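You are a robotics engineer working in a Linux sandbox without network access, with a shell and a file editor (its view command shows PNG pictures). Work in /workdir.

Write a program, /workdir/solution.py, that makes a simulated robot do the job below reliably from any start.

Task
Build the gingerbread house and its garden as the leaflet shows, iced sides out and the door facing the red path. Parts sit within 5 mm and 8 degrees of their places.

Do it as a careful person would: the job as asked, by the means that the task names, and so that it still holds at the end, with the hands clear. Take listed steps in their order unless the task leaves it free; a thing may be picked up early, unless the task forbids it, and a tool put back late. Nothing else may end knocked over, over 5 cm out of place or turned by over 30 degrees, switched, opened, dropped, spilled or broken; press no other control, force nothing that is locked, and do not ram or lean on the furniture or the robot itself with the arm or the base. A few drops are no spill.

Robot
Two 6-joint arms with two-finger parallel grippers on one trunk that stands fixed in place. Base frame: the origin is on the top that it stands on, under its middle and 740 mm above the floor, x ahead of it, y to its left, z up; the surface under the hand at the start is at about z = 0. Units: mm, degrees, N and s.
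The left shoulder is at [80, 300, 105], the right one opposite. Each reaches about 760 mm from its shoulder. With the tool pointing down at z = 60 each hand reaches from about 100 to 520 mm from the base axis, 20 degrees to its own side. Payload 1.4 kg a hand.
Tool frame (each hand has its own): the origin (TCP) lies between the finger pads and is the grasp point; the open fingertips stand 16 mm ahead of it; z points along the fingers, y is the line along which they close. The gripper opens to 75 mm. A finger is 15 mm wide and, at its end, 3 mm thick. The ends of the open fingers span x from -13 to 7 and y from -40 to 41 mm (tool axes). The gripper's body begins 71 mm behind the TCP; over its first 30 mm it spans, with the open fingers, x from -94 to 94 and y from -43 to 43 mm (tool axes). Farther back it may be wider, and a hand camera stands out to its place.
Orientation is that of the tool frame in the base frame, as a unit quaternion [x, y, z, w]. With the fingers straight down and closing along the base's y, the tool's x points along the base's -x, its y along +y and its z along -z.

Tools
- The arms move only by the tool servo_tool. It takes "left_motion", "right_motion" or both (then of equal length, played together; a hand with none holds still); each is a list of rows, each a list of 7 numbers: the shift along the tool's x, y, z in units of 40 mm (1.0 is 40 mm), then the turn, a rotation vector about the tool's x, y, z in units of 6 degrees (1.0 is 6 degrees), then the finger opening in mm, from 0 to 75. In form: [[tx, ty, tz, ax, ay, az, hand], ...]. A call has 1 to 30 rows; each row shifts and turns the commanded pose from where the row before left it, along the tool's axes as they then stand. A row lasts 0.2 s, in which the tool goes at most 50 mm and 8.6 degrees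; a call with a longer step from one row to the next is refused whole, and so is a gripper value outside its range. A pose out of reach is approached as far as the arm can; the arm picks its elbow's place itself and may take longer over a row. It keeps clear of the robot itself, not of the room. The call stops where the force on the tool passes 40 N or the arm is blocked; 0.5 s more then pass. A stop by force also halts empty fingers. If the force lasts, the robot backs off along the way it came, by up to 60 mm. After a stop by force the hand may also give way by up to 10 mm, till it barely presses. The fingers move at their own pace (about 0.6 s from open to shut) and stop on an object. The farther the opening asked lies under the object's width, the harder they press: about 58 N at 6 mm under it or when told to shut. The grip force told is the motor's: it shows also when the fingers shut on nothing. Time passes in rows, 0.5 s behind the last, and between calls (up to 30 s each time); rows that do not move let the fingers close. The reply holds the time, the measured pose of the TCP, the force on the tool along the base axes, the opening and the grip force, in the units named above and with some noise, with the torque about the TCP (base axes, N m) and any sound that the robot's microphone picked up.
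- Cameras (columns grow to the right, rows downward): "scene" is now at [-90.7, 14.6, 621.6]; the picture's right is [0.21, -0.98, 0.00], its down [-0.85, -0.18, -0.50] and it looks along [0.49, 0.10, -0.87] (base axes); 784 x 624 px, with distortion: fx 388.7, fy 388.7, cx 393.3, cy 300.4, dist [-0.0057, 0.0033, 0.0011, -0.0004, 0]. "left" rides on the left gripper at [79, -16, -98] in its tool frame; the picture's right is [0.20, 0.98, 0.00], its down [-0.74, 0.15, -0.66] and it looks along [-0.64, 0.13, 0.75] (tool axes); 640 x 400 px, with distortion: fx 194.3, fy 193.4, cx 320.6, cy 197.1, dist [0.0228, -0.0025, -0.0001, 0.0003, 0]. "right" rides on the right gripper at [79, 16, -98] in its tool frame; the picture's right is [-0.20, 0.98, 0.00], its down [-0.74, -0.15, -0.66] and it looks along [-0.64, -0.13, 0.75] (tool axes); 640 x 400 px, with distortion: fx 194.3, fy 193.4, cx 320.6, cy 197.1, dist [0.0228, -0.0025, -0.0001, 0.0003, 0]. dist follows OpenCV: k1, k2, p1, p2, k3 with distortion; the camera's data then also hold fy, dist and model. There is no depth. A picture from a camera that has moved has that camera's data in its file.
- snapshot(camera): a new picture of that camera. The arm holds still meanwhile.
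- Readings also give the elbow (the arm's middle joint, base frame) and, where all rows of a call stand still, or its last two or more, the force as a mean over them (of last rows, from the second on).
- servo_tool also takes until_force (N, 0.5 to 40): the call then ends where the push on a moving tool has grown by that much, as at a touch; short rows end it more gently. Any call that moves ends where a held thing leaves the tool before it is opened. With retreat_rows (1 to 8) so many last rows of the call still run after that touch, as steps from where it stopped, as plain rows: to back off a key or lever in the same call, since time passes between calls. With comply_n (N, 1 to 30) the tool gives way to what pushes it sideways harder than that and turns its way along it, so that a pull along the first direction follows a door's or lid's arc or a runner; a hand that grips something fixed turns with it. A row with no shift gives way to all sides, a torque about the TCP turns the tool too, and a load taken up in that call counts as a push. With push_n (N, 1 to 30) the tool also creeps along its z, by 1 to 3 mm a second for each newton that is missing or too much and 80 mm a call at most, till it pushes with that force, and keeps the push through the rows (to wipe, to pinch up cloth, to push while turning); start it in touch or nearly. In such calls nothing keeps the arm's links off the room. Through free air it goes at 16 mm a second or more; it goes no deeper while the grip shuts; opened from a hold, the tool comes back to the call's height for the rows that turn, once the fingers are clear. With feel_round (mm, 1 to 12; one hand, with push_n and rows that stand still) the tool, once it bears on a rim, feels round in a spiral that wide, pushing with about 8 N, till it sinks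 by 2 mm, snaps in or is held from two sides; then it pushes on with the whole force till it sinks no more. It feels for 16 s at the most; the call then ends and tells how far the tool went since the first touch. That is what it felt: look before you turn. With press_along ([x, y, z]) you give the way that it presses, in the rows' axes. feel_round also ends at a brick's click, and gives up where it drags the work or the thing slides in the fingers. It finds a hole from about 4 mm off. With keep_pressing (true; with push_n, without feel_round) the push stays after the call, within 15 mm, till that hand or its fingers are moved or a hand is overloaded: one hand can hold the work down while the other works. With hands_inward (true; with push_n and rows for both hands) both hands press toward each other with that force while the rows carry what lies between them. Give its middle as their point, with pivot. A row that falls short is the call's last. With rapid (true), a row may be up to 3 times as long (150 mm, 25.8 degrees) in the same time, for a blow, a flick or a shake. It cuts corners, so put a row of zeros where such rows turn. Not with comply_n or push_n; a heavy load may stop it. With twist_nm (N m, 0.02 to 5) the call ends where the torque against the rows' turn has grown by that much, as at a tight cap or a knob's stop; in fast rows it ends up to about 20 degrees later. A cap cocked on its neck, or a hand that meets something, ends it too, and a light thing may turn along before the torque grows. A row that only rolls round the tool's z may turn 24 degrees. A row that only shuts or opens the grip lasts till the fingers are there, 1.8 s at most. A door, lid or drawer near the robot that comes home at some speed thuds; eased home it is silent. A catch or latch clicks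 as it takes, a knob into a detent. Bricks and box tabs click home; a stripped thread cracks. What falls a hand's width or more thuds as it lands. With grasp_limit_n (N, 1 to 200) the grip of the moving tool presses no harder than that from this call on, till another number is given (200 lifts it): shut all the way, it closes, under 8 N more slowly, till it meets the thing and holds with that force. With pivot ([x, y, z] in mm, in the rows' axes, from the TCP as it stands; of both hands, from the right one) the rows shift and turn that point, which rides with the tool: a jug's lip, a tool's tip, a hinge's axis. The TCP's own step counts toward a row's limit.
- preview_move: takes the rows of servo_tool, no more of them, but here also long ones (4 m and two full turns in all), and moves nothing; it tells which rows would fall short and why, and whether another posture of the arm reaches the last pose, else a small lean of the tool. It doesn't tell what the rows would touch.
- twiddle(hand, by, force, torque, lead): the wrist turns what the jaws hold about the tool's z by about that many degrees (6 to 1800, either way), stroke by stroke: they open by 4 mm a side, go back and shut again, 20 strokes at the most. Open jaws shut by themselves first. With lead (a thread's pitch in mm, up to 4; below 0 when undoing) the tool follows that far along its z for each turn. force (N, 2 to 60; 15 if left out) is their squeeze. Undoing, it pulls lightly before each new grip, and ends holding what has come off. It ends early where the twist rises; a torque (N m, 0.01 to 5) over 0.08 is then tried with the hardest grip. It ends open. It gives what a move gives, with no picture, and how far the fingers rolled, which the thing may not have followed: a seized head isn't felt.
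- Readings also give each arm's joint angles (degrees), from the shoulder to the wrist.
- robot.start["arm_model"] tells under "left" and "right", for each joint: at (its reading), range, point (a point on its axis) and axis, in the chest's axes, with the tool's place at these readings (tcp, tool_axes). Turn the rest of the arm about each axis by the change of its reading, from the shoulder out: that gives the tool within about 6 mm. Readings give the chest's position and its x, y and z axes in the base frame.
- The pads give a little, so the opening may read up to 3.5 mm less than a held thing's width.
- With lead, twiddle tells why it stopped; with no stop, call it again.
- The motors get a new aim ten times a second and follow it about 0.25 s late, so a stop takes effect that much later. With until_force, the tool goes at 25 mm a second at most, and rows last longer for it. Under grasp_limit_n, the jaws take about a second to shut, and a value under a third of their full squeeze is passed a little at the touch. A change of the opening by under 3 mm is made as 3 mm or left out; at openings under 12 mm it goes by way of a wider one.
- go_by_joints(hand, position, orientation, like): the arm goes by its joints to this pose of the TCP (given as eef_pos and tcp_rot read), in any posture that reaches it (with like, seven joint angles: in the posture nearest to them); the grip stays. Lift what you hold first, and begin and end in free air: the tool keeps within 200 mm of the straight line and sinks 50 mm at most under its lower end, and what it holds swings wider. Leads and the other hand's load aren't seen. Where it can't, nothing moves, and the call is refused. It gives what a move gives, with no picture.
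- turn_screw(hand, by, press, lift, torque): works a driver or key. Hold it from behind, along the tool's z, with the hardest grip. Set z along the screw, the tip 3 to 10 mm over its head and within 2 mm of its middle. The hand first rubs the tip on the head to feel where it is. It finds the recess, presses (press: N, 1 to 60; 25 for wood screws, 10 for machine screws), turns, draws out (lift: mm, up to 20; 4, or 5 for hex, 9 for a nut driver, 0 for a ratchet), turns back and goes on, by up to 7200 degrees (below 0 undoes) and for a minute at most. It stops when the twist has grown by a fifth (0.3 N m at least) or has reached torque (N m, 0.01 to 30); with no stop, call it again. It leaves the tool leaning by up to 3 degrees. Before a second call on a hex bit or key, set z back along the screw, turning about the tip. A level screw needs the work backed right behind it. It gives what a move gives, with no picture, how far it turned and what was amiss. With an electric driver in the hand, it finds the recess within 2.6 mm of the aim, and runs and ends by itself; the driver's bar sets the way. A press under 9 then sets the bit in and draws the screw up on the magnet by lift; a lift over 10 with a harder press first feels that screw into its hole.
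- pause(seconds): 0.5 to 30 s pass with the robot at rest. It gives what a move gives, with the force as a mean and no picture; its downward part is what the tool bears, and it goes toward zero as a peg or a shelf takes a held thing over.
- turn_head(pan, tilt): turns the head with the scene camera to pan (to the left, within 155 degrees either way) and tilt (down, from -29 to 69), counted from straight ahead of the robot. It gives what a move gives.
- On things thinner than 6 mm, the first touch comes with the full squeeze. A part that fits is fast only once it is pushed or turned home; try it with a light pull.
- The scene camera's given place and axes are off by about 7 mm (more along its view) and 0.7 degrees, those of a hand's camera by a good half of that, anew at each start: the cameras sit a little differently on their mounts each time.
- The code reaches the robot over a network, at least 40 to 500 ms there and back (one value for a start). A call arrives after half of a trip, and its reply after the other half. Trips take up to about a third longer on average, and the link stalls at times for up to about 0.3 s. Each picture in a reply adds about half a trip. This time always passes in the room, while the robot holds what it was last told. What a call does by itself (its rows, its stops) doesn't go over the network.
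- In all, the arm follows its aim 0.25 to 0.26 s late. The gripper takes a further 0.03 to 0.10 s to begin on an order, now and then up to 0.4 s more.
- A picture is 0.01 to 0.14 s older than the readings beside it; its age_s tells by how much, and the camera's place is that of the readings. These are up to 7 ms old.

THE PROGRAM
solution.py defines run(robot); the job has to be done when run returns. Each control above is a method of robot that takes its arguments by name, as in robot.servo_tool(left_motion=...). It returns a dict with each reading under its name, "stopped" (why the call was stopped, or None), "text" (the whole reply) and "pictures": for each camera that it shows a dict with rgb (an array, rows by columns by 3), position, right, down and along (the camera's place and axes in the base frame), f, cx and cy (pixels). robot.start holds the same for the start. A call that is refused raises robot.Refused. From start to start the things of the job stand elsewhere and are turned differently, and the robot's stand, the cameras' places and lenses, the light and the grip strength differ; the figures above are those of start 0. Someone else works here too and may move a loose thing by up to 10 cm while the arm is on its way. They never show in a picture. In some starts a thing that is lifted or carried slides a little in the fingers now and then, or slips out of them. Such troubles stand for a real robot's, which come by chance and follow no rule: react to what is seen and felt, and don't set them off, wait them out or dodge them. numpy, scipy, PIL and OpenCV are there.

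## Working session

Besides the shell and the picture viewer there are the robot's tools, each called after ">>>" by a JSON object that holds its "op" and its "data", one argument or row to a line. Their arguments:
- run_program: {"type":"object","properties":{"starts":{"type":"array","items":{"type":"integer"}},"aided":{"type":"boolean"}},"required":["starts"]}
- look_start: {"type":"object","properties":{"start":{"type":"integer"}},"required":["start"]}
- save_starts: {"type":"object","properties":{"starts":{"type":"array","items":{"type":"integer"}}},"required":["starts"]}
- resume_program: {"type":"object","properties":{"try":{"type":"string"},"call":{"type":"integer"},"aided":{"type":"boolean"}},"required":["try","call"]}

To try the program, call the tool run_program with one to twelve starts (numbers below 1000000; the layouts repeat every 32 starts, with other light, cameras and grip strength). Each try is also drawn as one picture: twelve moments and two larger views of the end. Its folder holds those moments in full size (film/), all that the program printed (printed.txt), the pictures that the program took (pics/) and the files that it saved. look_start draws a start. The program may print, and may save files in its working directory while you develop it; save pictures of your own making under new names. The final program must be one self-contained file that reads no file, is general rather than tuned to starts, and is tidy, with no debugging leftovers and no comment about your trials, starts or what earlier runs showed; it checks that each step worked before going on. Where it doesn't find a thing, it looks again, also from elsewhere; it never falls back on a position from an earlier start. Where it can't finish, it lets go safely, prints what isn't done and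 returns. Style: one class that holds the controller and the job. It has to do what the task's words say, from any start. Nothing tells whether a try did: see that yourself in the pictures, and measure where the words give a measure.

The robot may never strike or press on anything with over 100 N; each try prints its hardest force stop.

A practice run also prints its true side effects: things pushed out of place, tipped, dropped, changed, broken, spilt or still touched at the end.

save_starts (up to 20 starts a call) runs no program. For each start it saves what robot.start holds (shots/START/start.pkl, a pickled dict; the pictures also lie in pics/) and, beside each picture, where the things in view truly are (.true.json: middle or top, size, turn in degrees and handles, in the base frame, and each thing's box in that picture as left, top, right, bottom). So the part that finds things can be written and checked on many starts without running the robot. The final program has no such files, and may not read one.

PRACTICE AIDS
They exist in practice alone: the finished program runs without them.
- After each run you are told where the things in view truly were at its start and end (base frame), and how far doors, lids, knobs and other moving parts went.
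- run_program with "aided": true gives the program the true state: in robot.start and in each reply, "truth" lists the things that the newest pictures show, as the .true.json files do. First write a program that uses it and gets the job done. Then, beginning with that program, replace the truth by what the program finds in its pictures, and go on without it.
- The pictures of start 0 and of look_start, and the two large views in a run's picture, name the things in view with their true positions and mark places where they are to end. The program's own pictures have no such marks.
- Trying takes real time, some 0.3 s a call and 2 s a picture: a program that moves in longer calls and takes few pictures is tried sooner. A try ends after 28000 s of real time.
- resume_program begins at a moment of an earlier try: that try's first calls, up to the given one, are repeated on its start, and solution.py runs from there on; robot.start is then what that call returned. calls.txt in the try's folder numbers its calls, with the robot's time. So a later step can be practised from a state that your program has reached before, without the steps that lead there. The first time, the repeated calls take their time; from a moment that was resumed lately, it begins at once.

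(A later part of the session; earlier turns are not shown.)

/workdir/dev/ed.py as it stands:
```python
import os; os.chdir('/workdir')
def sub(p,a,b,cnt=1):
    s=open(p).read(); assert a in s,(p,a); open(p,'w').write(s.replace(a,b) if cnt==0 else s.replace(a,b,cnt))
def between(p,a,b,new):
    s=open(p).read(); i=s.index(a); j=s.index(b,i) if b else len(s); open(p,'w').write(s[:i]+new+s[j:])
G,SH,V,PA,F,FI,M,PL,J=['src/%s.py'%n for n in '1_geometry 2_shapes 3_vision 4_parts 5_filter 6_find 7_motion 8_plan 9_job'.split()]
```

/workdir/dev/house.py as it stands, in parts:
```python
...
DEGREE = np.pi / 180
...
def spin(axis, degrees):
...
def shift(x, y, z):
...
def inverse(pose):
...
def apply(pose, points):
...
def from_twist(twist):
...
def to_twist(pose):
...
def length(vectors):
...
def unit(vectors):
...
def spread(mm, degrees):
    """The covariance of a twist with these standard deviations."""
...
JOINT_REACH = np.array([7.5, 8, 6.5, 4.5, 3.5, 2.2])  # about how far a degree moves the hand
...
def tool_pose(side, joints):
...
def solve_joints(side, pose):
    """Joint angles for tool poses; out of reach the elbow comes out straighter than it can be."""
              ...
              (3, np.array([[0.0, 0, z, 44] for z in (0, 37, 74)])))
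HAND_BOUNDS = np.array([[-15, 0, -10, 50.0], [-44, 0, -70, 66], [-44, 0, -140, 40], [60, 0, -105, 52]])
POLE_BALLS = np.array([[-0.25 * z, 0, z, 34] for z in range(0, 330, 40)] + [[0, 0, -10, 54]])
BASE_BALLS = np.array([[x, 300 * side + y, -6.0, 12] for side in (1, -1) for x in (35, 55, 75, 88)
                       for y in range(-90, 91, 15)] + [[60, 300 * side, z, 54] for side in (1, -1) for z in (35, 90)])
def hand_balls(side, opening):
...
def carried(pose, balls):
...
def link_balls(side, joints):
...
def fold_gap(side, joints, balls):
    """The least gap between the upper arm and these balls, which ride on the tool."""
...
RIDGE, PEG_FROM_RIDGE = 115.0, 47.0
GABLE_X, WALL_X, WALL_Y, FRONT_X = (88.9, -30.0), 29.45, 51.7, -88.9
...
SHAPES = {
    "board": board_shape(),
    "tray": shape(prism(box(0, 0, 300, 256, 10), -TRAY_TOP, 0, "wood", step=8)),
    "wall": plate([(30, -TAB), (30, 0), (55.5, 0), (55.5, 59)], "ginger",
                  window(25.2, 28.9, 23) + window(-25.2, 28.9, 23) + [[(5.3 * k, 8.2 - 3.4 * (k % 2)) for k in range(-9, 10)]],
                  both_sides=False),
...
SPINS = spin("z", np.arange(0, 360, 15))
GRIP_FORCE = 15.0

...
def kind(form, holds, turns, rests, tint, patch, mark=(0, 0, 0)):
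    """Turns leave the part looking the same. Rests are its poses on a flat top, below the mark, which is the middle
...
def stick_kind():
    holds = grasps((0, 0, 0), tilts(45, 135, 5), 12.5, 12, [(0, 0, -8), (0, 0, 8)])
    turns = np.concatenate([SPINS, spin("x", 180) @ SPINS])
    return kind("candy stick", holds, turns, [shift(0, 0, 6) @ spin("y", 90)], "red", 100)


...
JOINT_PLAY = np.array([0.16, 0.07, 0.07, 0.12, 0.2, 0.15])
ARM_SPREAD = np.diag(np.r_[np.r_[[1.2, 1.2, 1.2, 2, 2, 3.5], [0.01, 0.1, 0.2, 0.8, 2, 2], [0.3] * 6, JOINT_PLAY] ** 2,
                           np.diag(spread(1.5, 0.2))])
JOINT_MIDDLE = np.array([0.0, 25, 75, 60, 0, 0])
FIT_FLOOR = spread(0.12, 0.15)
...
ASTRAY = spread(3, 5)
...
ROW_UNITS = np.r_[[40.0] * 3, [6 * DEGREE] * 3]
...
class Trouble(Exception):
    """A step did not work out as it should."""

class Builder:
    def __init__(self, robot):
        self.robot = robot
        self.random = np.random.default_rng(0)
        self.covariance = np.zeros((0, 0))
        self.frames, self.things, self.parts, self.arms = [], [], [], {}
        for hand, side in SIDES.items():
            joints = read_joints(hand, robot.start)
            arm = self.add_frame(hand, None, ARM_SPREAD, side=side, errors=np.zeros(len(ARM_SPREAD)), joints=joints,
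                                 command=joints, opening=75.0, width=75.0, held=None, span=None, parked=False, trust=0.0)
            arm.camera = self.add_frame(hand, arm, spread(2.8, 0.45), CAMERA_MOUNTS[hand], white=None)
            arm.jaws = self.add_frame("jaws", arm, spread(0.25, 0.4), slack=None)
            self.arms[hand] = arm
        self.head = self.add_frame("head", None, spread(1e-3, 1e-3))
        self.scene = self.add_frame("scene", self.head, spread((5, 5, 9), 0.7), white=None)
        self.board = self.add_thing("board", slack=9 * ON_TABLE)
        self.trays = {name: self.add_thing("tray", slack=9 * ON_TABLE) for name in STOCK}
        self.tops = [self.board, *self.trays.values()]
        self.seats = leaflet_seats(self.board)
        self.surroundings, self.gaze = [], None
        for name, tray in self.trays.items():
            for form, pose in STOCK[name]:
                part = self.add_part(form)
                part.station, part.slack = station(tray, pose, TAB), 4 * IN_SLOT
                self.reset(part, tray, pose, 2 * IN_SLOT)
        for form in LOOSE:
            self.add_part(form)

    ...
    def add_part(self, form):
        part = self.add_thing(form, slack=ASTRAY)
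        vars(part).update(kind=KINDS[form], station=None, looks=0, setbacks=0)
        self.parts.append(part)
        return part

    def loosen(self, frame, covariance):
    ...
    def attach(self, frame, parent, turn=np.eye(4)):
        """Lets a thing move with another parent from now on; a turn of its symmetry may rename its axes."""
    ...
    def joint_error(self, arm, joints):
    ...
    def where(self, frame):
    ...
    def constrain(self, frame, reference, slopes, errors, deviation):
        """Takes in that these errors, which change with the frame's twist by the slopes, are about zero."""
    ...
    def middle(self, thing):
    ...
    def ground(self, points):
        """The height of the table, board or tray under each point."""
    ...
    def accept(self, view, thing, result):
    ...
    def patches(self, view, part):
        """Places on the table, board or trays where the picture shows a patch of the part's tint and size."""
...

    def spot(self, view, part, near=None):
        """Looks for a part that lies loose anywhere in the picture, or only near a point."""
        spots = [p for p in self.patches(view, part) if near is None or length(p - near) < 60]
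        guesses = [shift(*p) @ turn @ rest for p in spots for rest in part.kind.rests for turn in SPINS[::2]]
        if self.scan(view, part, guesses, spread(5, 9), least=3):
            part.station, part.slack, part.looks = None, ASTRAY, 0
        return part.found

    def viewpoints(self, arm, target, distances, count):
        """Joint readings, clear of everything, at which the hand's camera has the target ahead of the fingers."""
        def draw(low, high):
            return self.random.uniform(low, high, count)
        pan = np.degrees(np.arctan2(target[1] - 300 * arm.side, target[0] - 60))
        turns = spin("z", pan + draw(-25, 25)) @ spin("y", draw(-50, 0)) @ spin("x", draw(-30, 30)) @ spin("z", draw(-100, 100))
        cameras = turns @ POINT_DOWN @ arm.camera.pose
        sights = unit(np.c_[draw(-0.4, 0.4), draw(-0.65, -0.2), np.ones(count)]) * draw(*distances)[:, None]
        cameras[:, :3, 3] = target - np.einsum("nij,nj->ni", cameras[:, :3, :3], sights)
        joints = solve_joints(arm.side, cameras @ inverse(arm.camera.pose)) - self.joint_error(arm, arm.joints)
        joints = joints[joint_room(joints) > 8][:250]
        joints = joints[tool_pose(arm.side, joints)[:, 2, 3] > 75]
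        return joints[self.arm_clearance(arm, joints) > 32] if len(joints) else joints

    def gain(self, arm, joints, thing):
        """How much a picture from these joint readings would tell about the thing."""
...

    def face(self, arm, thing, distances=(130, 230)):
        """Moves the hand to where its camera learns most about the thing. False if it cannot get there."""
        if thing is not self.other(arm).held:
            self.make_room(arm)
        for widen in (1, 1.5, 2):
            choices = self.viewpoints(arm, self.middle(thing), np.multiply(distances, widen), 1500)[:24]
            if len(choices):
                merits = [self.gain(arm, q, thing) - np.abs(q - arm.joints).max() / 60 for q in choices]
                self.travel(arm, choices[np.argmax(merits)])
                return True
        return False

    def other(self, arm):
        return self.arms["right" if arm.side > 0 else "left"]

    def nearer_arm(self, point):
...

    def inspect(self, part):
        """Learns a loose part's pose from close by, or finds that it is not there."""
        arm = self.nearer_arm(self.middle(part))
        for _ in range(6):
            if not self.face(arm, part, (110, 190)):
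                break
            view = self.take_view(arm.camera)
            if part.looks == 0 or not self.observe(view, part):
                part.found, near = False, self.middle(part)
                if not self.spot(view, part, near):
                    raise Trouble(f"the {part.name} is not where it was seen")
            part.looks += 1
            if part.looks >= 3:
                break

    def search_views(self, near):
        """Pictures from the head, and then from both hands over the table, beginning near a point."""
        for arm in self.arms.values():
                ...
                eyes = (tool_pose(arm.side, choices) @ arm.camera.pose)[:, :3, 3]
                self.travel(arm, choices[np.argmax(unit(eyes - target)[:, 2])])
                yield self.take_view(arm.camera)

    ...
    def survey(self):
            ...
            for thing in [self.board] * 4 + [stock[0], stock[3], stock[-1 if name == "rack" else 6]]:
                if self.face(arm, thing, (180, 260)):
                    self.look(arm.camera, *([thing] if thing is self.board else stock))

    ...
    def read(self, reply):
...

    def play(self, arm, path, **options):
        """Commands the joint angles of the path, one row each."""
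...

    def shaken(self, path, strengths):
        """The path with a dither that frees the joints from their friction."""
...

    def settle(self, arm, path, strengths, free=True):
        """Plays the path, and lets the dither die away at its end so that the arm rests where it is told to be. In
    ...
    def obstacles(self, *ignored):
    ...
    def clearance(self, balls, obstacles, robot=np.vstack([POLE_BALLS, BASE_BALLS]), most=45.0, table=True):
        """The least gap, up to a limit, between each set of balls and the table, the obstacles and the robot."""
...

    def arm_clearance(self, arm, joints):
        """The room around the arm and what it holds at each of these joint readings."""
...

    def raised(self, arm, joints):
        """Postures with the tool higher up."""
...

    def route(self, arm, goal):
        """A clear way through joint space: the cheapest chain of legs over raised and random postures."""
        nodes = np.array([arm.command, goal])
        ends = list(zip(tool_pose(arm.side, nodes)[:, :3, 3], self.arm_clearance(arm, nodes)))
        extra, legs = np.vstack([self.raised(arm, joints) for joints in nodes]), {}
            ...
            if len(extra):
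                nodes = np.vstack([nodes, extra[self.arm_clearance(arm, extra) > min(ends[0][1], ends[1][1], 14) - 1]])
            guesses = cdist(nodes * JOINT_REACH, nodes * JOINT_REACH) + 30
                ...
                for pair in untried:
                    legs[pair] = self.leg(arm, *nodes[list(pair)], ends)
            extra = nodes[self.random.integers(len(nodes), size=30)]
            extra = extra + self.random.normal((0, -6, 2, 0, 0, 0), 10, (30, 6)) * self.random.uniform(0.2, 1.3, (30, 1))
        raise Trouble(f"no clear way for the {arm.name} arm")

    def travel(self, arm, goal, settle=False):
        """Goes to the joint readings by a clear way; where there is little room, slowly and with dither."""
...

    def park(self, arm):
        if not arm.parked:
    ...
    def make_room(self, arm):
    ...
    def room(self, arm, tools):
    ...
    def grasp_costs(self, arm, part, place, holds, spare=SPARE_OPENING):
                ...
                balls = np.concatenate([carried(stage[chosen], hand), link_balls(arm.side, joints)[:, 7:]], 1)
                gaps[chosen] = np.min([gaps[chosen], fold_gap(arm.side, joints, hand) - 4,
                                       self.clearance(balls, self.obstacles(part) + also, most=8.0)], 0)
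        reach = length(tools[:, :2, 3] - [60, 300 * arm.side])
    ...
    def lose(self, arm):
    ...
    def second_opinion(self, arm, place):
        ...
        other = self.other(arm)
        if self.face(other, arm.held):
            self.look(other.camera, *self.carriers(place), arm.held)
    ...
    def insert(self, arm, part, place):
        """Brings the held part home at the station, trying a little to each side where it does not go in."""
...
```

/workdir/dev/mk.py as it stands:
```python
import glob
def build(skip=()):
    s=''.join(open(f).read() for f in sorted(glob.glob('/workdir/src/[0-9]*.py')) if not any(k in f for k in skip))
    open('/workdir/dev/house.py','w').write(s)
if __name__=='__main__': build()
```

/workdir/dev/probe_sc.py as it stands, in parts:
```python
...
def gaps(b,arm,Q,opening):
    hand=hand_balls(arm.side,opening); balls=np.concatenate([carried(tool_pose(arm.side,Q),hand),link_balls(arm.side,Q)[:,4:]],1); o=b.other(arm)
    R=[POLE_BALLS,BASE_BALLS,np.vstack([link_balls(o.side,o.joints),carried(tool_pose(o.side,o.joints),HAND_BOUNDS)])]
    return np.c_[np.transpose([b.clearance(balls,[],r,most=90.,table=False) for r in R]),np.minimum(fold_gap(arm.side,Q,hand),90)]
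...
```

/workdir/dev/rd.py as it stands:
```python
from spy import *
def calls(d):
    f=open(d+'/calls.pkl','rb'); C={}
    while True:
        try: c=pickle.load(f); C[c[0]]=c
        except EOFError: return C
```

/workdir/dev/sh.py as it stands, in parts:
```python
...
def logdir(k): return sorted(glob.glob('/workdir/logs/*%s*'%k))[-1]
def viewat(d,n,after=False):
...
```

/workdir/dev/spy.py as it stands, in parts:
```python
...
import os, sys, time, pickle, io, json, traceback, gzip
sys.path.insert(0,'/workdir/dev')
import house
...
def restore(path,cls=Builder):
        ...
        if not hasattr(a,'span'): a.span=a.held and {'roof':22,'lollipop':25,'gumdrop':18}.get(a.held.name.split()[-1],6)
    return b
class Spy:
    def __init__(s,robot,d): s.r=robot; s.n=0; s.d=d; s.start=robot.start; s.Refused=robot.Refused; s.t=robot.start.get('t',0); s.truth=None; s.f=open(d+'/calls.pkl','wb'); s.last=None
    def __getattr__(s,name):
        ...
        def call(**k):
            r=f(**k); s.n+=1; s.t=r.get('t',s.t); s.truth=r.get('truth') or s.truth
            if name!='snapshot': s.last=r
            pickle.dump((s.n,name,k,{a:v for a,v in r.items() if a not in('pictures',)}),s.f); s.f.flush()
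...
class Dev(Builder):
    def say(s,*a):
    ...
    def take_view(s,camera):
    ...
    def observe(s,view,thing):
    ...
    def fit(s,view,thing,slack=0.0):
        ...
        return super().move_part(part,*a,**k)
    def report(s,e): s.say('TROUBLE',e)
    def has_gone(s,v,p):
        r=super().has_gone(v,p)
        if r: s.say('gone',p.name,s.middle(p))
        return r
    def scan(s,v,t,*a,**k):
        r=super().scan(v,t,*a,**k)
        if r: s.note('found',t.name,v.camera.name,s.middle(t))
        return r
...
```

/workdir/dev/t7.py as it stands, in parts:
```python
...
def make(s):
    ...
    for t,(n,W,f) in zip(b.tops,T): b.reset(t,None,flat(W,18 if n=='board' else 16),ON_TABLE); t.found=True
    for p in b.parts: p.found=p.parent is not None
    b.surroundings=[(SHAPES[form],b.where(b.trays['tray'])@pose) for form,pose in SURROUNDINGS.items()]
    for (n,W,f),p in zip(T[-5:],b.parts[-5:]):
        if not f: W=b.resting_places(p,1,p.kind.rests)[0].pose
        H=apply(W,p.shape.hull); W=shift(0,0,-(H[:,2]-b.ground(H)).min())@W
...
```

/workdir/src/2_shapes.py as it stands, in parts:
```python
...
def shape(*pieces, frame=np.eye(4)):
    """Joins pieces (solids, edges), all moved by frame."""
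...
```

View /tmp/v.png

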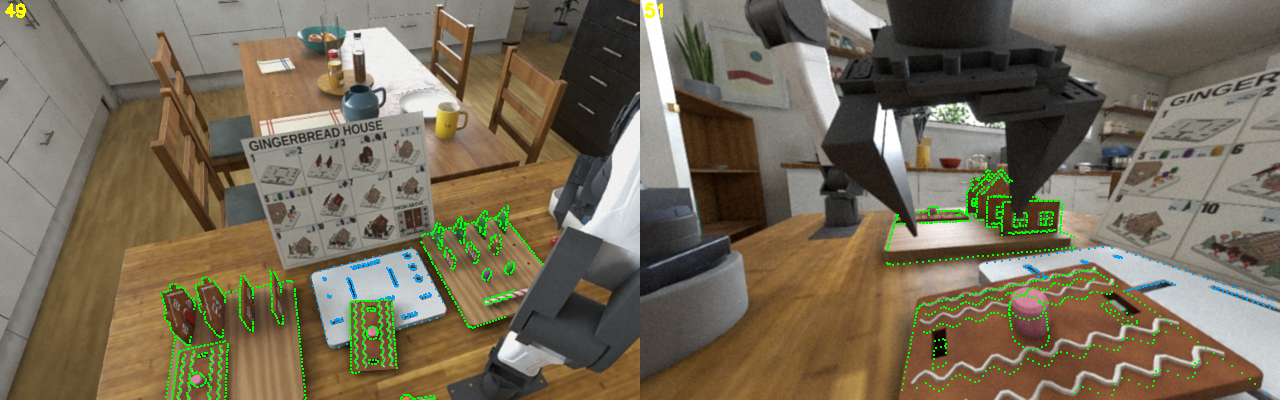

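```bash
cd /workdir/dev; cat > /tmp/e.py <<'E'
import sys; sys.path.insert(0,'/workdir/dev')
from ed import *
# --- arm prior
between(F,"ARM_SPREAD = np.diag(","JOINT_MIDDLE",'''ARM_SPREAD = np.diag(np.r_[np.r_[[1, 1, 1.2, 2.8, 1.8, 3.3], [0.01, 0.08, 0.15, 0.6, 1.5, 2], [0.3] * 6, JOINT_PLAY] ** 2,
                           np.diag(spread(1.5, 0.2))])
USUAL_ERRORS = np.r_[np.zeros(6), [0, 0.05, 0.08, 0.25, 0.5, 0], np.zeros(18)]
''')
sub(F,"errors=np.zeros(len(ARM_SPREAD))","errors=USUAL_ERRORS.copy()")
sub(F,"spread(2.8, 0.45), CAMERA","spread((3, 3.5, 4.5), 0.45), CAMERA")
sub(F,"looks=0, setbacks=0)","looks=0, setbacks=0, berth=0.0)")
# --- self collision
between(G,"HAND_BOUNDS =","POLE_BALLS",'''HAND_BOUNDS = np.array([[x, s * y, z, radius] for s in (1, -1) for x, y, z, radius in
                        ((-5, 28, 5, 26), (0, 42, -50, 30), (-72, 40, -64, 36), (-44, 0, -125, 42), (82, 10, -112, 26))], float)
''')
sub(G,"HAND_BOUNDS = np","# The room that the robot keeps for a hand when it guards against meeting itself.\nHAND_BOUNDS = np")
between(M,"    def play(self","    def shaken",'''    def rows(self, arm, path):
        poses = tool_pose(arm.side, np.vstack([arm.command, path]))
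        steps = [to_twist(step) / ROW_UNITS for step in inverse(poses[:-1]) @ poses[1:]]
        return {arm.name + "_motion": [[*map(float, step), float(arm.opening)] for step in steps]}

    def permitted(self, arm, path):
        """Whether the robot can follow the path without meeting itself."""
        picks = np.linspace(0, len(path) - 1, min(len(path), 30)).round().astype(int)
        return "would meet" not in self.robot.preview_move(**self.rows(arm, path[picks]))["text"]

    def play(self, arm, path, **options):
        """Commands the joint angles of the path, one row each."""
        arm.parked = False
        for start in range(0, len(path), 30):
            piece = path[start:start + 30]
            reply = self.robot.servo_tool(**self.rows(arm, piece), **options)
            self.read(reply)
            arm.command = piece[-1]
            stop = reply["stopped"] or ("out of reach" in reply["text"] and "a pose was out of reach")
            if stop:
                arm.command, arm.trust = arm.joints, 0.0
            if arm.held and arm.width < 2.5:
                self.lose(arm)
            if stop:
                raise Trouble(f"the {arm.name} arm stopped: {stop}")

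''')
between(M,"    def arm_clearance","    def raised",'''    def self_gap(self, arm, joints):
        """The room between the hand's bounds and the rest of the robot at each of these joint readings."""
        other = self.other(arm)
        robot = np.vstack([POLE_BALLS, BASE_BALLS, link_balls(other.side, other.joints),
                           carried(tool_pose(other.side, other.joints), HAND_BOUNDS)])
        balls = np.concatenate([carried(tool_pose(arm.side, joints), HAND_BOUNDS), link_balls(arm.side, joints)[:, 4:]], 1)
        return np.minimum(self.clearance(balls, [], robot, table=False), fold_gap(arm.side, joints, HAND_BOUNDS))

    def arm_clearance(self, arm, joints, berth=0.0):
        """The room around the arm and what it holds at each of these joint readings; the robot itself is given
        a wider berth if asked."""
        own = self.self_gap(arm, joints) + 14 - berth
        joints = joints + self.joint_error(arm, joints.mean(0))
        balls = hand_balls(arm.side, arm.width if arm.held else max(arm.width, arm.opening))
        if arm.held:
            hull = apply(arm.jaws.pose @ arm.held.pose, arm.held.shape.hull)
            balls = np.vstack([balls, np.c_[hull, np.zeros(len(hull))]])
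        tools, folded = from_twist(arm.errors[24:]) @ tool_pose(arm.side, joints), fold_gap(arm.side, joints, balls)
        balls = np.concatenate([carried(tools, balls), link_balls(arm.side, joints)[:, 4:]], 1)
        other = self.other(arm)
        robot = [POLE_BALLS, BASE_BALLS, link_balls(other.side, other.joints), carried(self.where(other), HAND_BOUNDS)]
        return np.min([self.clearance(balls, self.obstacles(), np.vstack(robot)), 2 * folded, own], 0)

    def leg(self, arm, start, goal, ends, berth):
        """Closely spaced joint readings from start to goal, the room at each, and a cost that grows with tightness.
        Less room will do near the ends of the whole way, given as (tool position, room there)."""
        distance = length((goal - start) * JOINT_REACH)
        path = np.linspace(start, goal, int(distance / 14) + 2)
        gaps, tips = self.arm_clearance(arm, path, berth), tool_pose(arm.side, path)[:, :3, 3]
        needed = np.min([np.minimum(min(0.6 * gap, gap - 2) + 0.04 * length(tips - tip), 14) for tip, gap in ends], 0)
        tightness = np.mean((np.maximum(30 - gaps, 0) / 8) ** 2)
        return Record(path=path, gaps=gaps, cost=30 + distance * (1 + tightness) if (gaps > needed).all() else np.inf)

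''')
sub(M,"def route(self, arm, goal):","def route(self, arm, goal, berth):")
sub(M,"self.arm_clearance(arm, nodes)))","self.arm_clearance(arm, nodes, berth)))")
sub(M,"extra[self.arm_clearance(arm, extra) >","extra[self.arm_clearance(arm, extra, berth) >")
sub(M,"*nodes[list(pair)], ends)","*nodes[list(pair)], ends, berth)")
between(M,"    def travel(","    def park",'''    def paced(self, arm, legs):
        """Rows of joint readings and the room there; slow where there is little room, and toward the end."""
        rows = []
        for leg in legs:
            poses = tool_pose(arm.side, leg.path)
            steps = inverse(poses[:-1]) @ poses[1:]
            sweeps = Rotation.from_matrix(steps[:, :3, :3]).magnitude() / DEGREE
            gaps = np.minimum(leg.gaps[1:], leg.gaps[:-1])
            times = np.max([length(steps[:, :3, 3]) / np.clip(gaps, 8, 42), sweeps / np.clip(gaps / 4, 2.5, 7.5),
                            np.abs(np.diff(leg.path[:, :3], axis=0)).max(1) / 5], 0)
            if leg is legs[-1]:
                times *= 1 + 2 * np.exp(-np.cumsum(times[::-1])[::-1] / 0.8)
            clock = np.r_[0, np.cumsum(times + 1e-6)]
            ticks = np.linspace(0, clock[-1], int(clock[-1]) + 2)[1:]
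            rows += list(np.transpose([np.interp(ticks, clock, column) for column in np.c_[leg.path, leg.gaps].T]))
        return np.array(rows)

    def travel(self, arm, goal, settle=False, beyond=()):
        """Goes to the joint readings by a clear way, with dither where there is little room. The robot has to
        permit that way, and the postures beyond it."""
        for berth in (0, 15, 30):
            rows = self.paced(arm, self.route(arm, goal, berth))
            if self.permitted(arm, np.vstack([rows[:, :6], *beyond])):
                break
        else:
            raise Hemmed(f"the {arm.name} arm would meet the robot")
        strengths = np.r_[0.6 * (rows[:-1, 6] < 13), 0]
        if settle:
            self.settle(arm, rows[:, :6], strengths)
        else:
            self.play(arm, self.shaken(rows[:, :6], strengths))

''')
sub(F,'''class Builder:''','''class Hemmed(Trouble):
    """The robot itself is in an arm's way."""


class Builder:''')
sub(PL,'''                gaps[chosen] = np.min([gaps[chosen], fold_gap(arm.side, joints, hand) - 4,
''','''                gaps[chosen] = np.min([gaps[chosen], (self.self_gap(arm, joints, False) + 8 - part.berth) / 3,
''')
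between(M,"    def self_gap","        balls = np.concatenate([carried(tool_pose",'''    def self_gap(self, arm, joints, both=True):
        """The room between the hand's bounds and the robot, with or without its other arm, at each posture."""
        other = self.other(arm)
        robot = [link_balls(other.side, other.joints), carried(tool_pose(other.side, other.joints), HAND_BOUNDS)]
        robot = np.vstack([POLE_BALLS, BASE_BALLS, *robot * both])
''')
# --- inspect
between(FI,"    def spot(self","    def viewpoints",'''    def spot(self, view, part, nearby=False):
        """Looks for a part that lies loose anywhere in the picture, or only near where it is thought to be."""
        spots = [p for p in self.patches(view, part) if not nearby or length(p - self.middle(part)) < 60]
        guesses = [shift(*p) @ turn @ rest for p in spots for rest in part.kind.rests for turn in SPINS[::2]]
        seen = self.scan(view, part, guesses + [self.where(part)] * 3 * nearby, spread(5, 9), least=3)
        if seen:
            part.station, part.slack, part.looks = None, ASTRAY, 0
        return seen

''')
sub(FI,"def viewpoints(self, arm, target, distances, count):","def viewpoints(self, arm, target, distances, count, elevation=40):")
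sub(FI,'''        joints = solve_joints(arm.side, cameras @ inverse(arm.camera.pose)) -''','''        cameras = cameras[unit(cameras[:, :3, 3] - target)[:, 2] > np.sin(elevation * DEGREE)]
        joints = solve_joints(arm.side, cameras @ inverse(arm.camera.pose)) -''')
between(FI,"    def face(self","    def other",'''    def face(self, arm, thing, nearest=130.0, elevation=35):
        """Moves the hand to where its camera learns most about the thing. False if it cannot get there."""
        if thing is not self.other(arm).held:
            self.make_room(arm)
        for widen in (1, 1.5, 2):
            choices = self.viewpoints(arm, self.middle(thing), np.array([1, 1.65]) * nearest * widen, 2000, elevation)[:24]
            if len(choices):
                merits = [self.gain(arm, q, thing) - np.abs(q - arm.joints).max() / 60 for q in choices]
                if self.reaches(arm, choices[np.argmax(merits)]):
                    return True
        return False

    def reaches(self, arm, viewpoint):
        try:
            self.travel(arm, viewpoint)
        except Hemmed:
            return False
        return True

''')
sub(M,'raise Trouble(f"no clear way','raise Hemmed(f"no clear way')
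sub(F,'"""The robot itself is in an arm\'s way."""','"""An arm has no clear way to its goal, and has not moved."""')
between(FI,"    def inspect(self","    def search_views",'''    def rest_on_ground(self, part):
        """Takes in that a loose part touches the table, the board or a tray."""
        pose, points = self.where(part), part.shape.edges["point"]
        world = apply(pose, points)
        grounds = self.ground(world + [[(7, 7, 0)], [(7, -7, 0)], [(-7, 7, 0)], [(-7, -7, 0)]])
        for heights, sign in ((world[:, 2] - grounds.min(0), -1), (world[:, 2] - grounds.max(0), 1)):
            lowest = np.argmin(heights)
            if -0.3 < sign * heights[lowest] < 8:
                slopes = np.r_[pose[2, :3], np.cross(points[lowest], pose[2, :3])]
                return self.constrain(part, None, slopes[None], heights[[lowest]], 0.5)

    def tell_ends(self, view, part, lead):
        """Turns a gumdrop end over end in the filter if the pictures speak for it; returns by how much they do."""
        fits = []
        for _ in range(2):
            fits.append(self.fit(view, part, ASTRAY / 9))
            self.attach(part, part.parent, END_OVER_END)
        lead += fits[0].evidence - fits[1].evidence if all(fits) else 0
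        if lead < 0:
            self.attach(part, part.parent, END_OVER_END)
        return abs(lead)

    def inspect(self, part):
        """Learns a loose part's pose from close by, or finds that it is not there."""
        arm, misses = self.nearer_arm(self.middle(part)), 0
        lead = 0 if "gumdrop" in part.name else np.inf
        for _ in range(6):
            if not self.face(arm, part, max(110, length(part.shape.high - part.shape.low) * 0.8)):
                break
            view = self.take_view(arm.camera)
            if part.looks and self.observe(view, part) or self.spot(view, part, nearby=True):
                part.looks += 1
                lead = lead if lead > 12 else self.tell_ends(view, part, lead)
            elif misses:
                part.found = False
                raise Trouble(f"the {part.name} is not where it was seen")
            else:
                misses = 1
            if part.looks >= 3 and lead > 5:
                break
        self.rest_on_ground(part)

''')
sub(FI,'''                self.travel(arm, choices[np.argmax(unit(eyes - target)[:, 2])])
                yield self.take_view(arm.camera)''','''                if self.reaches(arm, choices[np.argmax(unit(eyes - target)[:, 2])]):
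                    yield self.take_view(arm.camera)''')
sub(FI,"self.face(arm, thing, (180, 260))","self.face(arm, thing, 170)")
sub(PA,'GRIP_FORCE = 15.0','END_OVER_END = spin("x", 180)\nGRIP_FORCE = 15.0')
sub(PA,'spin("x", 180) @ SPINS','END_OVER_END @ SPINS')
sub(J,"if self.face(other, arm.held):","if self.face(other, arm.held, elevation=10):")
E
python /tmp/e.py; python mk.py; python - <<'E'
import sys; sys.path.insert(0,'/workdir/dev')
from ed import *
sub('dev/spy.py',"    return b\nclass Spy","    for p in b.parts:\n        vars(p).setdefault('berth',0.)\n    return b\nclass Spy")
sub('dev/spy.py',"            if name!='snapshot': s.last=r","            if name not in('snapshot','preview_move'): s.last=r\n            if s.n>s.limit: raise Abort()")
sub('dev/spy.py',"class Spy:","class Abort(Exception): pass\nclass Spy:\n    limit=1800")
sub('dev/spy.py',"    def report(s,e): s.say('TROUBLE',e)","""    most=14
    def report(s,e):
        s.say('TROUBLE',e); s.most-=1
        if s.most<0: raise Abort()
    def permitted(s,arm,path):
        r=super().permitted(arm,path)
        if not r: s.say('HEMMED',arm.name,'%.0f'%s.self_gap(arm,path).min())
        return r""")
E
cat > roofchk.py <<'E'
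from sh import *
import sys
def tr(C,n,name): return [t for t in C[n][3].get('truth',[]) if t['name']==name]
def check(k,lo=0,hi=9999):
    d=logdir(k); C=calls(d)
    for n in sorted(C):
        if not lo<=n<=hi or C[n][1]!='snapshot' or C[n][2]['camera']=='scene': continue
        b=restore('%s/s%04d.gz'%(d,n)); A=[a for a in b.arms.values() if a.held and a.held.name=='roof']
        if not A or b.middle(A[0].held)[2]<95 or not tr(C,n,'snow board') or not tr(C,n,'roof panel'): continue
        b,v,pic=viewat(d,n); a=[a for a in b.arms.values() if a.held][0]; p=a.held
        for t in b.things: t.shape=SHAPES[t.name]
        if length((b.middle(p)-b.middle(b.board))[:2])>90: continue
        b.observe(v,b.board); b.loosen(p,p.slack); r=b.fit(v,p)
        if not r: continue
        b.accept(v,p,r); B=tr(C,n,'snow board')[0]; Bp=shift(*B['centre'])@shift(0,0,9)@spin('z',to_twist(b.where(b.board))[5]/DEGREE)
        R=min(tr(C,n,'roof panel'),key=lambda t:length(t['centre']-b.middle(p))); true=apply(inverse(Bp),np.array(R['centre']))[0]
        E=inverse(b.where(b.board))@b.where(p); est=apply(E,np.array([0,0,6.5]))[0]; s=np.sign(est[1]); ax=spin('x',-45*s)[:3,:3]
        jaw=(inverse(b.where(b.board))@b.where(a))[:3,1]; cam=(inverse(b.where(b.board))@b.where(v.camera))[:3,3]
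        print(k,n,v.camera.name[0],'q%.2f'%r.quality,'true',(true-[WALL_X,0,RIDGE])@ax-[0,s*47,12.5],'err',(est-true)@ax,'jawX %.2f'%jaw[0],'cam',((cam-est)@ax).round(),[(g[0],t['tilt'],round(apply(inverse(Bp),np.array(t['centre']))[0,0]-x,1)) for g,x in zip(('back gable','front gable'),GABLE_X) for t in tr(C,n,g)])
if __name__=='__main__': check(sys.argv[1],*map(int,sys.argv[2:]))
E
python roofchk.py 4872 455 535 | awk 'NR%2' | sed 's/np.float64//g; s/  */ /g'; python roofchk.py 4896 385 406 | sed 's/np.float64//g; s/  */ /g';  python roofchk.py 4892 555 650 | awk 'NR%3==0'| sed 's/np.float64//g; s/  */ /g'
```

```text
4872 455 l q0.83 true [-1.6 -2.1 12.6] err [1.1 0.5 2. ] jawX 0.97 cam [-15. 22. 139.] [('b', 0, (-1.9)), ('f', 0, (-3.1))]
4872 460 l q0.81 true [-0.6 -2.8 13.3] err [0.5 0.2 1.3] jawX 0.97 cam [-15. 22. 139.] [('b', 0, (-1.9)), ('f', 0, (-3.1))]
4872 465 l q0.82 true [-0.6 -2.9 13.3] err [0.6 0.9 1.2] jawX 0.97 cam [-15. 22. 139.] [('b', 0, (-1.9)), ('f', 0, (-3.1))]
4872 469 l q0.82 true [ 0.4 -2.9 13.2] err [1.1 0.2 1.6] jawX 0.97 cam [-15. 22. 139.] [('b', 0, (-1.9)), ('f', 0, (-3.1))]
4872 475 l q0.83 true [ 0. -0.8 1.2] err [0.7 0.3 1.5] jawX 0.97 cam [-16. 20. 139.] [('b', 1, (-1.9)), ('f', 2, (-2.1))]
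4872 504 r q0.72 true [-1. -5.8 23.4] err [ 3.1 1.9 -3. ] jawX -0.86 cam [ 23. -74. 113.] [('b', 0, (-1.9)), ('f', 1, (-2.1))]
4872 508 r q0.73 true [-0.8 -5.1 21.2] err [ 2.2 1.3 -3.3] jawX -0.86 cam [ 23. -74. 113.] [('b', 0, (-1.9)), ('f', 1, (-2.1))]
4872 516 r q0.79 true [-2.7 -5. 19.7] err [ 3.4 1.2 -2. ] jawX -0.86 cam [ 24. -73. 112.] [('b', 1, (-1.9)), ('f', 0, (-2.0))]
4872 520 r q0.80 true [ 0.3 -1.6 24.8] err [ 2.8 1.4 -4.3] jawX -0.86 cam [ 17. -70. 118.] [('b', 1, (-1.9)), ('f', 0, (-2.0))]
4872 526 r q0.72 true [-0.1 -1.5 10.6] err [ 2.7 2.4 -4.9] jawX -0.86 cam [ 18. -70. 118.] [('b', 0, (-1.9)), ('f', 0, (-2.0))]
4896 389 l q0.79 true [-1.4 8.3 35.7] err [ 1.3 -1.3 -1.9] jawX 0.96 cam [ 8. 77. 115.] [('b', 0, (-1.8)), ('f', 0, (-2.0))]
4896 391 l q0.77 true [-1.8 4.7 20.8] err [ 1.5 -1.3 -2.3] jawX 0.96 cam [ 8. 78. 115.] [('b', 0, (-1.8)), ('f', 0, (-2.0))]
4896 393 l q0.79 true [ 0.2 5.5 21.6] err [ 1.1 -0.9 -2.8] jawX 0.96 cam [ 8. 78. 115.] [('b', 0, (-1.8)), ('f', 0, (-2.0))]
4896 395 l q0.78 true [ 1.2 4.8 20.9] err [ 1.8 -0.8 -2.8] jawX 0.96 cam [ 8. 78. 115.] [('b', 0, (-1.8)), ('f', 0, (-2.0))]
4896 399 l q0.73 true [1.6 2. 9.6] err [ 1.1 -1.6 -3.9] jawX 0.96 cam [ 8. 80. 114.] [('b', 0, (-1.8)), ('f', 0, (-2.0))]
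4892 568 l q0.82 true [-2.9 0.9 18.4] err [ 1.8 0.4 -0.2] jawX -0.25 cam [-69. -36. 111.] [('b', 0, (-1.9)), ('f', 0, (-3.0))]
4892 596 r q0.75 true [-3.1 0.1 33. ] err [ 1.4 -0.3 0.1] jawX 0.96 cam [ 45. 72. 117.] [('b', 0, (-1.9)), ('f', 0, (-3.0))]
4892 602 r q0.76 true [-2.1 2.9 20.3] err [ 1.4 -0. -0. ] jawX 0.96 cam [ 44. 70. 119.] [('b', 0, (-1.9)), ('f', 0, (-3.0))]
4892 611 r q0.73 true [-1.1 2.9 20.3] err [ 1.2 -0.2 -0.1] jawX 0.96 cam [ 43. 63. 124.] [('b', 1, (0.1)), ('f', 0, (-3.0))]
4892 619 r q0.73 true [ 0.9 2.2 19.6] err [-0.1 -0.1 -1.1] jawX 0.96 cam [ 41. 54. 129.] [('b', 1, (0.1)), ('f', 0, (-3.0))]
4892 627 r q0.72 true [-1.2 2.9 20.3] err [ 0.5 0.2 -0.9] jawX 0.97 cam [ 39. 47. 132.] [('b', 0, (-0.9)), ('f', 1, (-3.0))]
4892 636 r q0.71 true [-0.1 2.2 19.6] err [ 0.1 -0.5 -1.2] jawX 0.96 cam [ 39. 42. 134.] [('b', 1, (0.1)), ('f', 0, (-3.0))]
```

```bash
cd /workdir/dev; cat > /tmp/a.py <<'E'
import sys; sys.path.insert(0,'/workdir/dev')
from sh import *
for k,N in (('4872',1040),('4892',850),('4886',430),('4896',380)):
    d=logdir(k); C=calls(d); T={}
    n0=max(n for n in C if n<=N and C[n][1]=='snapshot'); b=restore('%s/s%04d.gz'%(d,n0))
    for n in range(N-120,N):
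        for t in C[n][3].get('truth',[]): T[t['name'],round(t['centre'][0]/30),round(t['centre'][1]/30)]=t
    B=[t for t in T.values() if t['name']=='snow board'][-1]; yaw=to_twist(b.where(b.board))[5]/DEGREE; Bp=shift(*B['centre'])@shift(0,0,9)@spin('z',yaw); print(k,B['centre'],B['yaw'],round(yaw,1),b.where(b.board)[:3,3]); o=[]
    for t in T.values():
        p=apply(inverse(Bp),np.array(t['centre']))[0]
        if abs(p[0])<100 and abs(p[1])<130 and 'roof' not in t['name'] and 'board' not in t['name']: o.append('%s %.1f %.1f'%(t['name'][:9],*p[:2]))
    print('  ','; '.join(sorted(o))); print('   est',[(s.name[:5],s.part.pose[:2,3].round(1).tolist()) for s in b.seats[:4] if s.part])
E
python /tmp/a.py
```

```text
4872 [360.0, 160.0, 9.0] -88.0 3.2 [367.6 167.   18.2]
   back gabl 89.0 -3.0; front gab -32.9 1.9; garden fe -88.1 54.1; garden fe -91.0 -50.9; garden fe -92.0 -49.9; gingerbre -90.1 1.1; lower tre -49.1 105.9; lower tre -54.0 -104.1; side wall 27.1 -52.6; side wall 27.9 50.5; upper tre -49.2 104.9; upper tre -54.0 -104.1; yellow gu 1.8 -110.3
   est [('left ', [28.9, 50.7]), ('right', [30.8, -52.2]), ('back ', [87.2, -1.0]), ('front', [-28.1, -1.2])]
4892 [353.0, -136.0, 9.0] -90.0 0.4 [ 352.1 -136.3   18.3]
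   back gabl 87.0 -0.6; front gab -34.0 1.2; garden fe -89.7 53.6; green gum 81.3 -110.5; lower tre -50.3 107.3; lower tre -51.7 -105.7; orange lo 72.7 107.5; purple gu 41.3 -110.3; side wall 27.3 50.8; side wall 27.7 -52.2; upper tre -50.3 108.3; upper tre -50.7 -105.7; yellow gu 2.3 -110.0
   est [('left ', [30.1, 51.9]), ('right', [30.0, -50.6]), ('back ', [90.5, 1.5]), ('front', [-30.7, 0.6])]
4886 [341.0, 159.0, 9.0] -85.0 4.6 [339.2 158.   18.1]
   back gabl 87.2 -1.0; front gab -33.2 -1.3; orange lo 72.1 109.5; side wall 27.2 51.0; side wall 27.9 -51.4
   est [('left ', [29.6, 51.8]), ('right', [29.3, -51.2]), ('back ', [88.4, 0.2]), ('front', [-29.0, -1.3])]
4896 [327.0, -120.0, 9.0] -92.0 -2.3 [ 322.5 -120.3   18.4]
   back gabl 87.1 0.5; front gab -32.0 -0.3; side wall 27.9 52.2; side wall 29.1 -50.9
   est [('left ', [30.4, 51.9]), ('right', [29.9, -51.2]), ('back ', [88.2, -0.2]), ('front', [-28.9, -0.7])]
```

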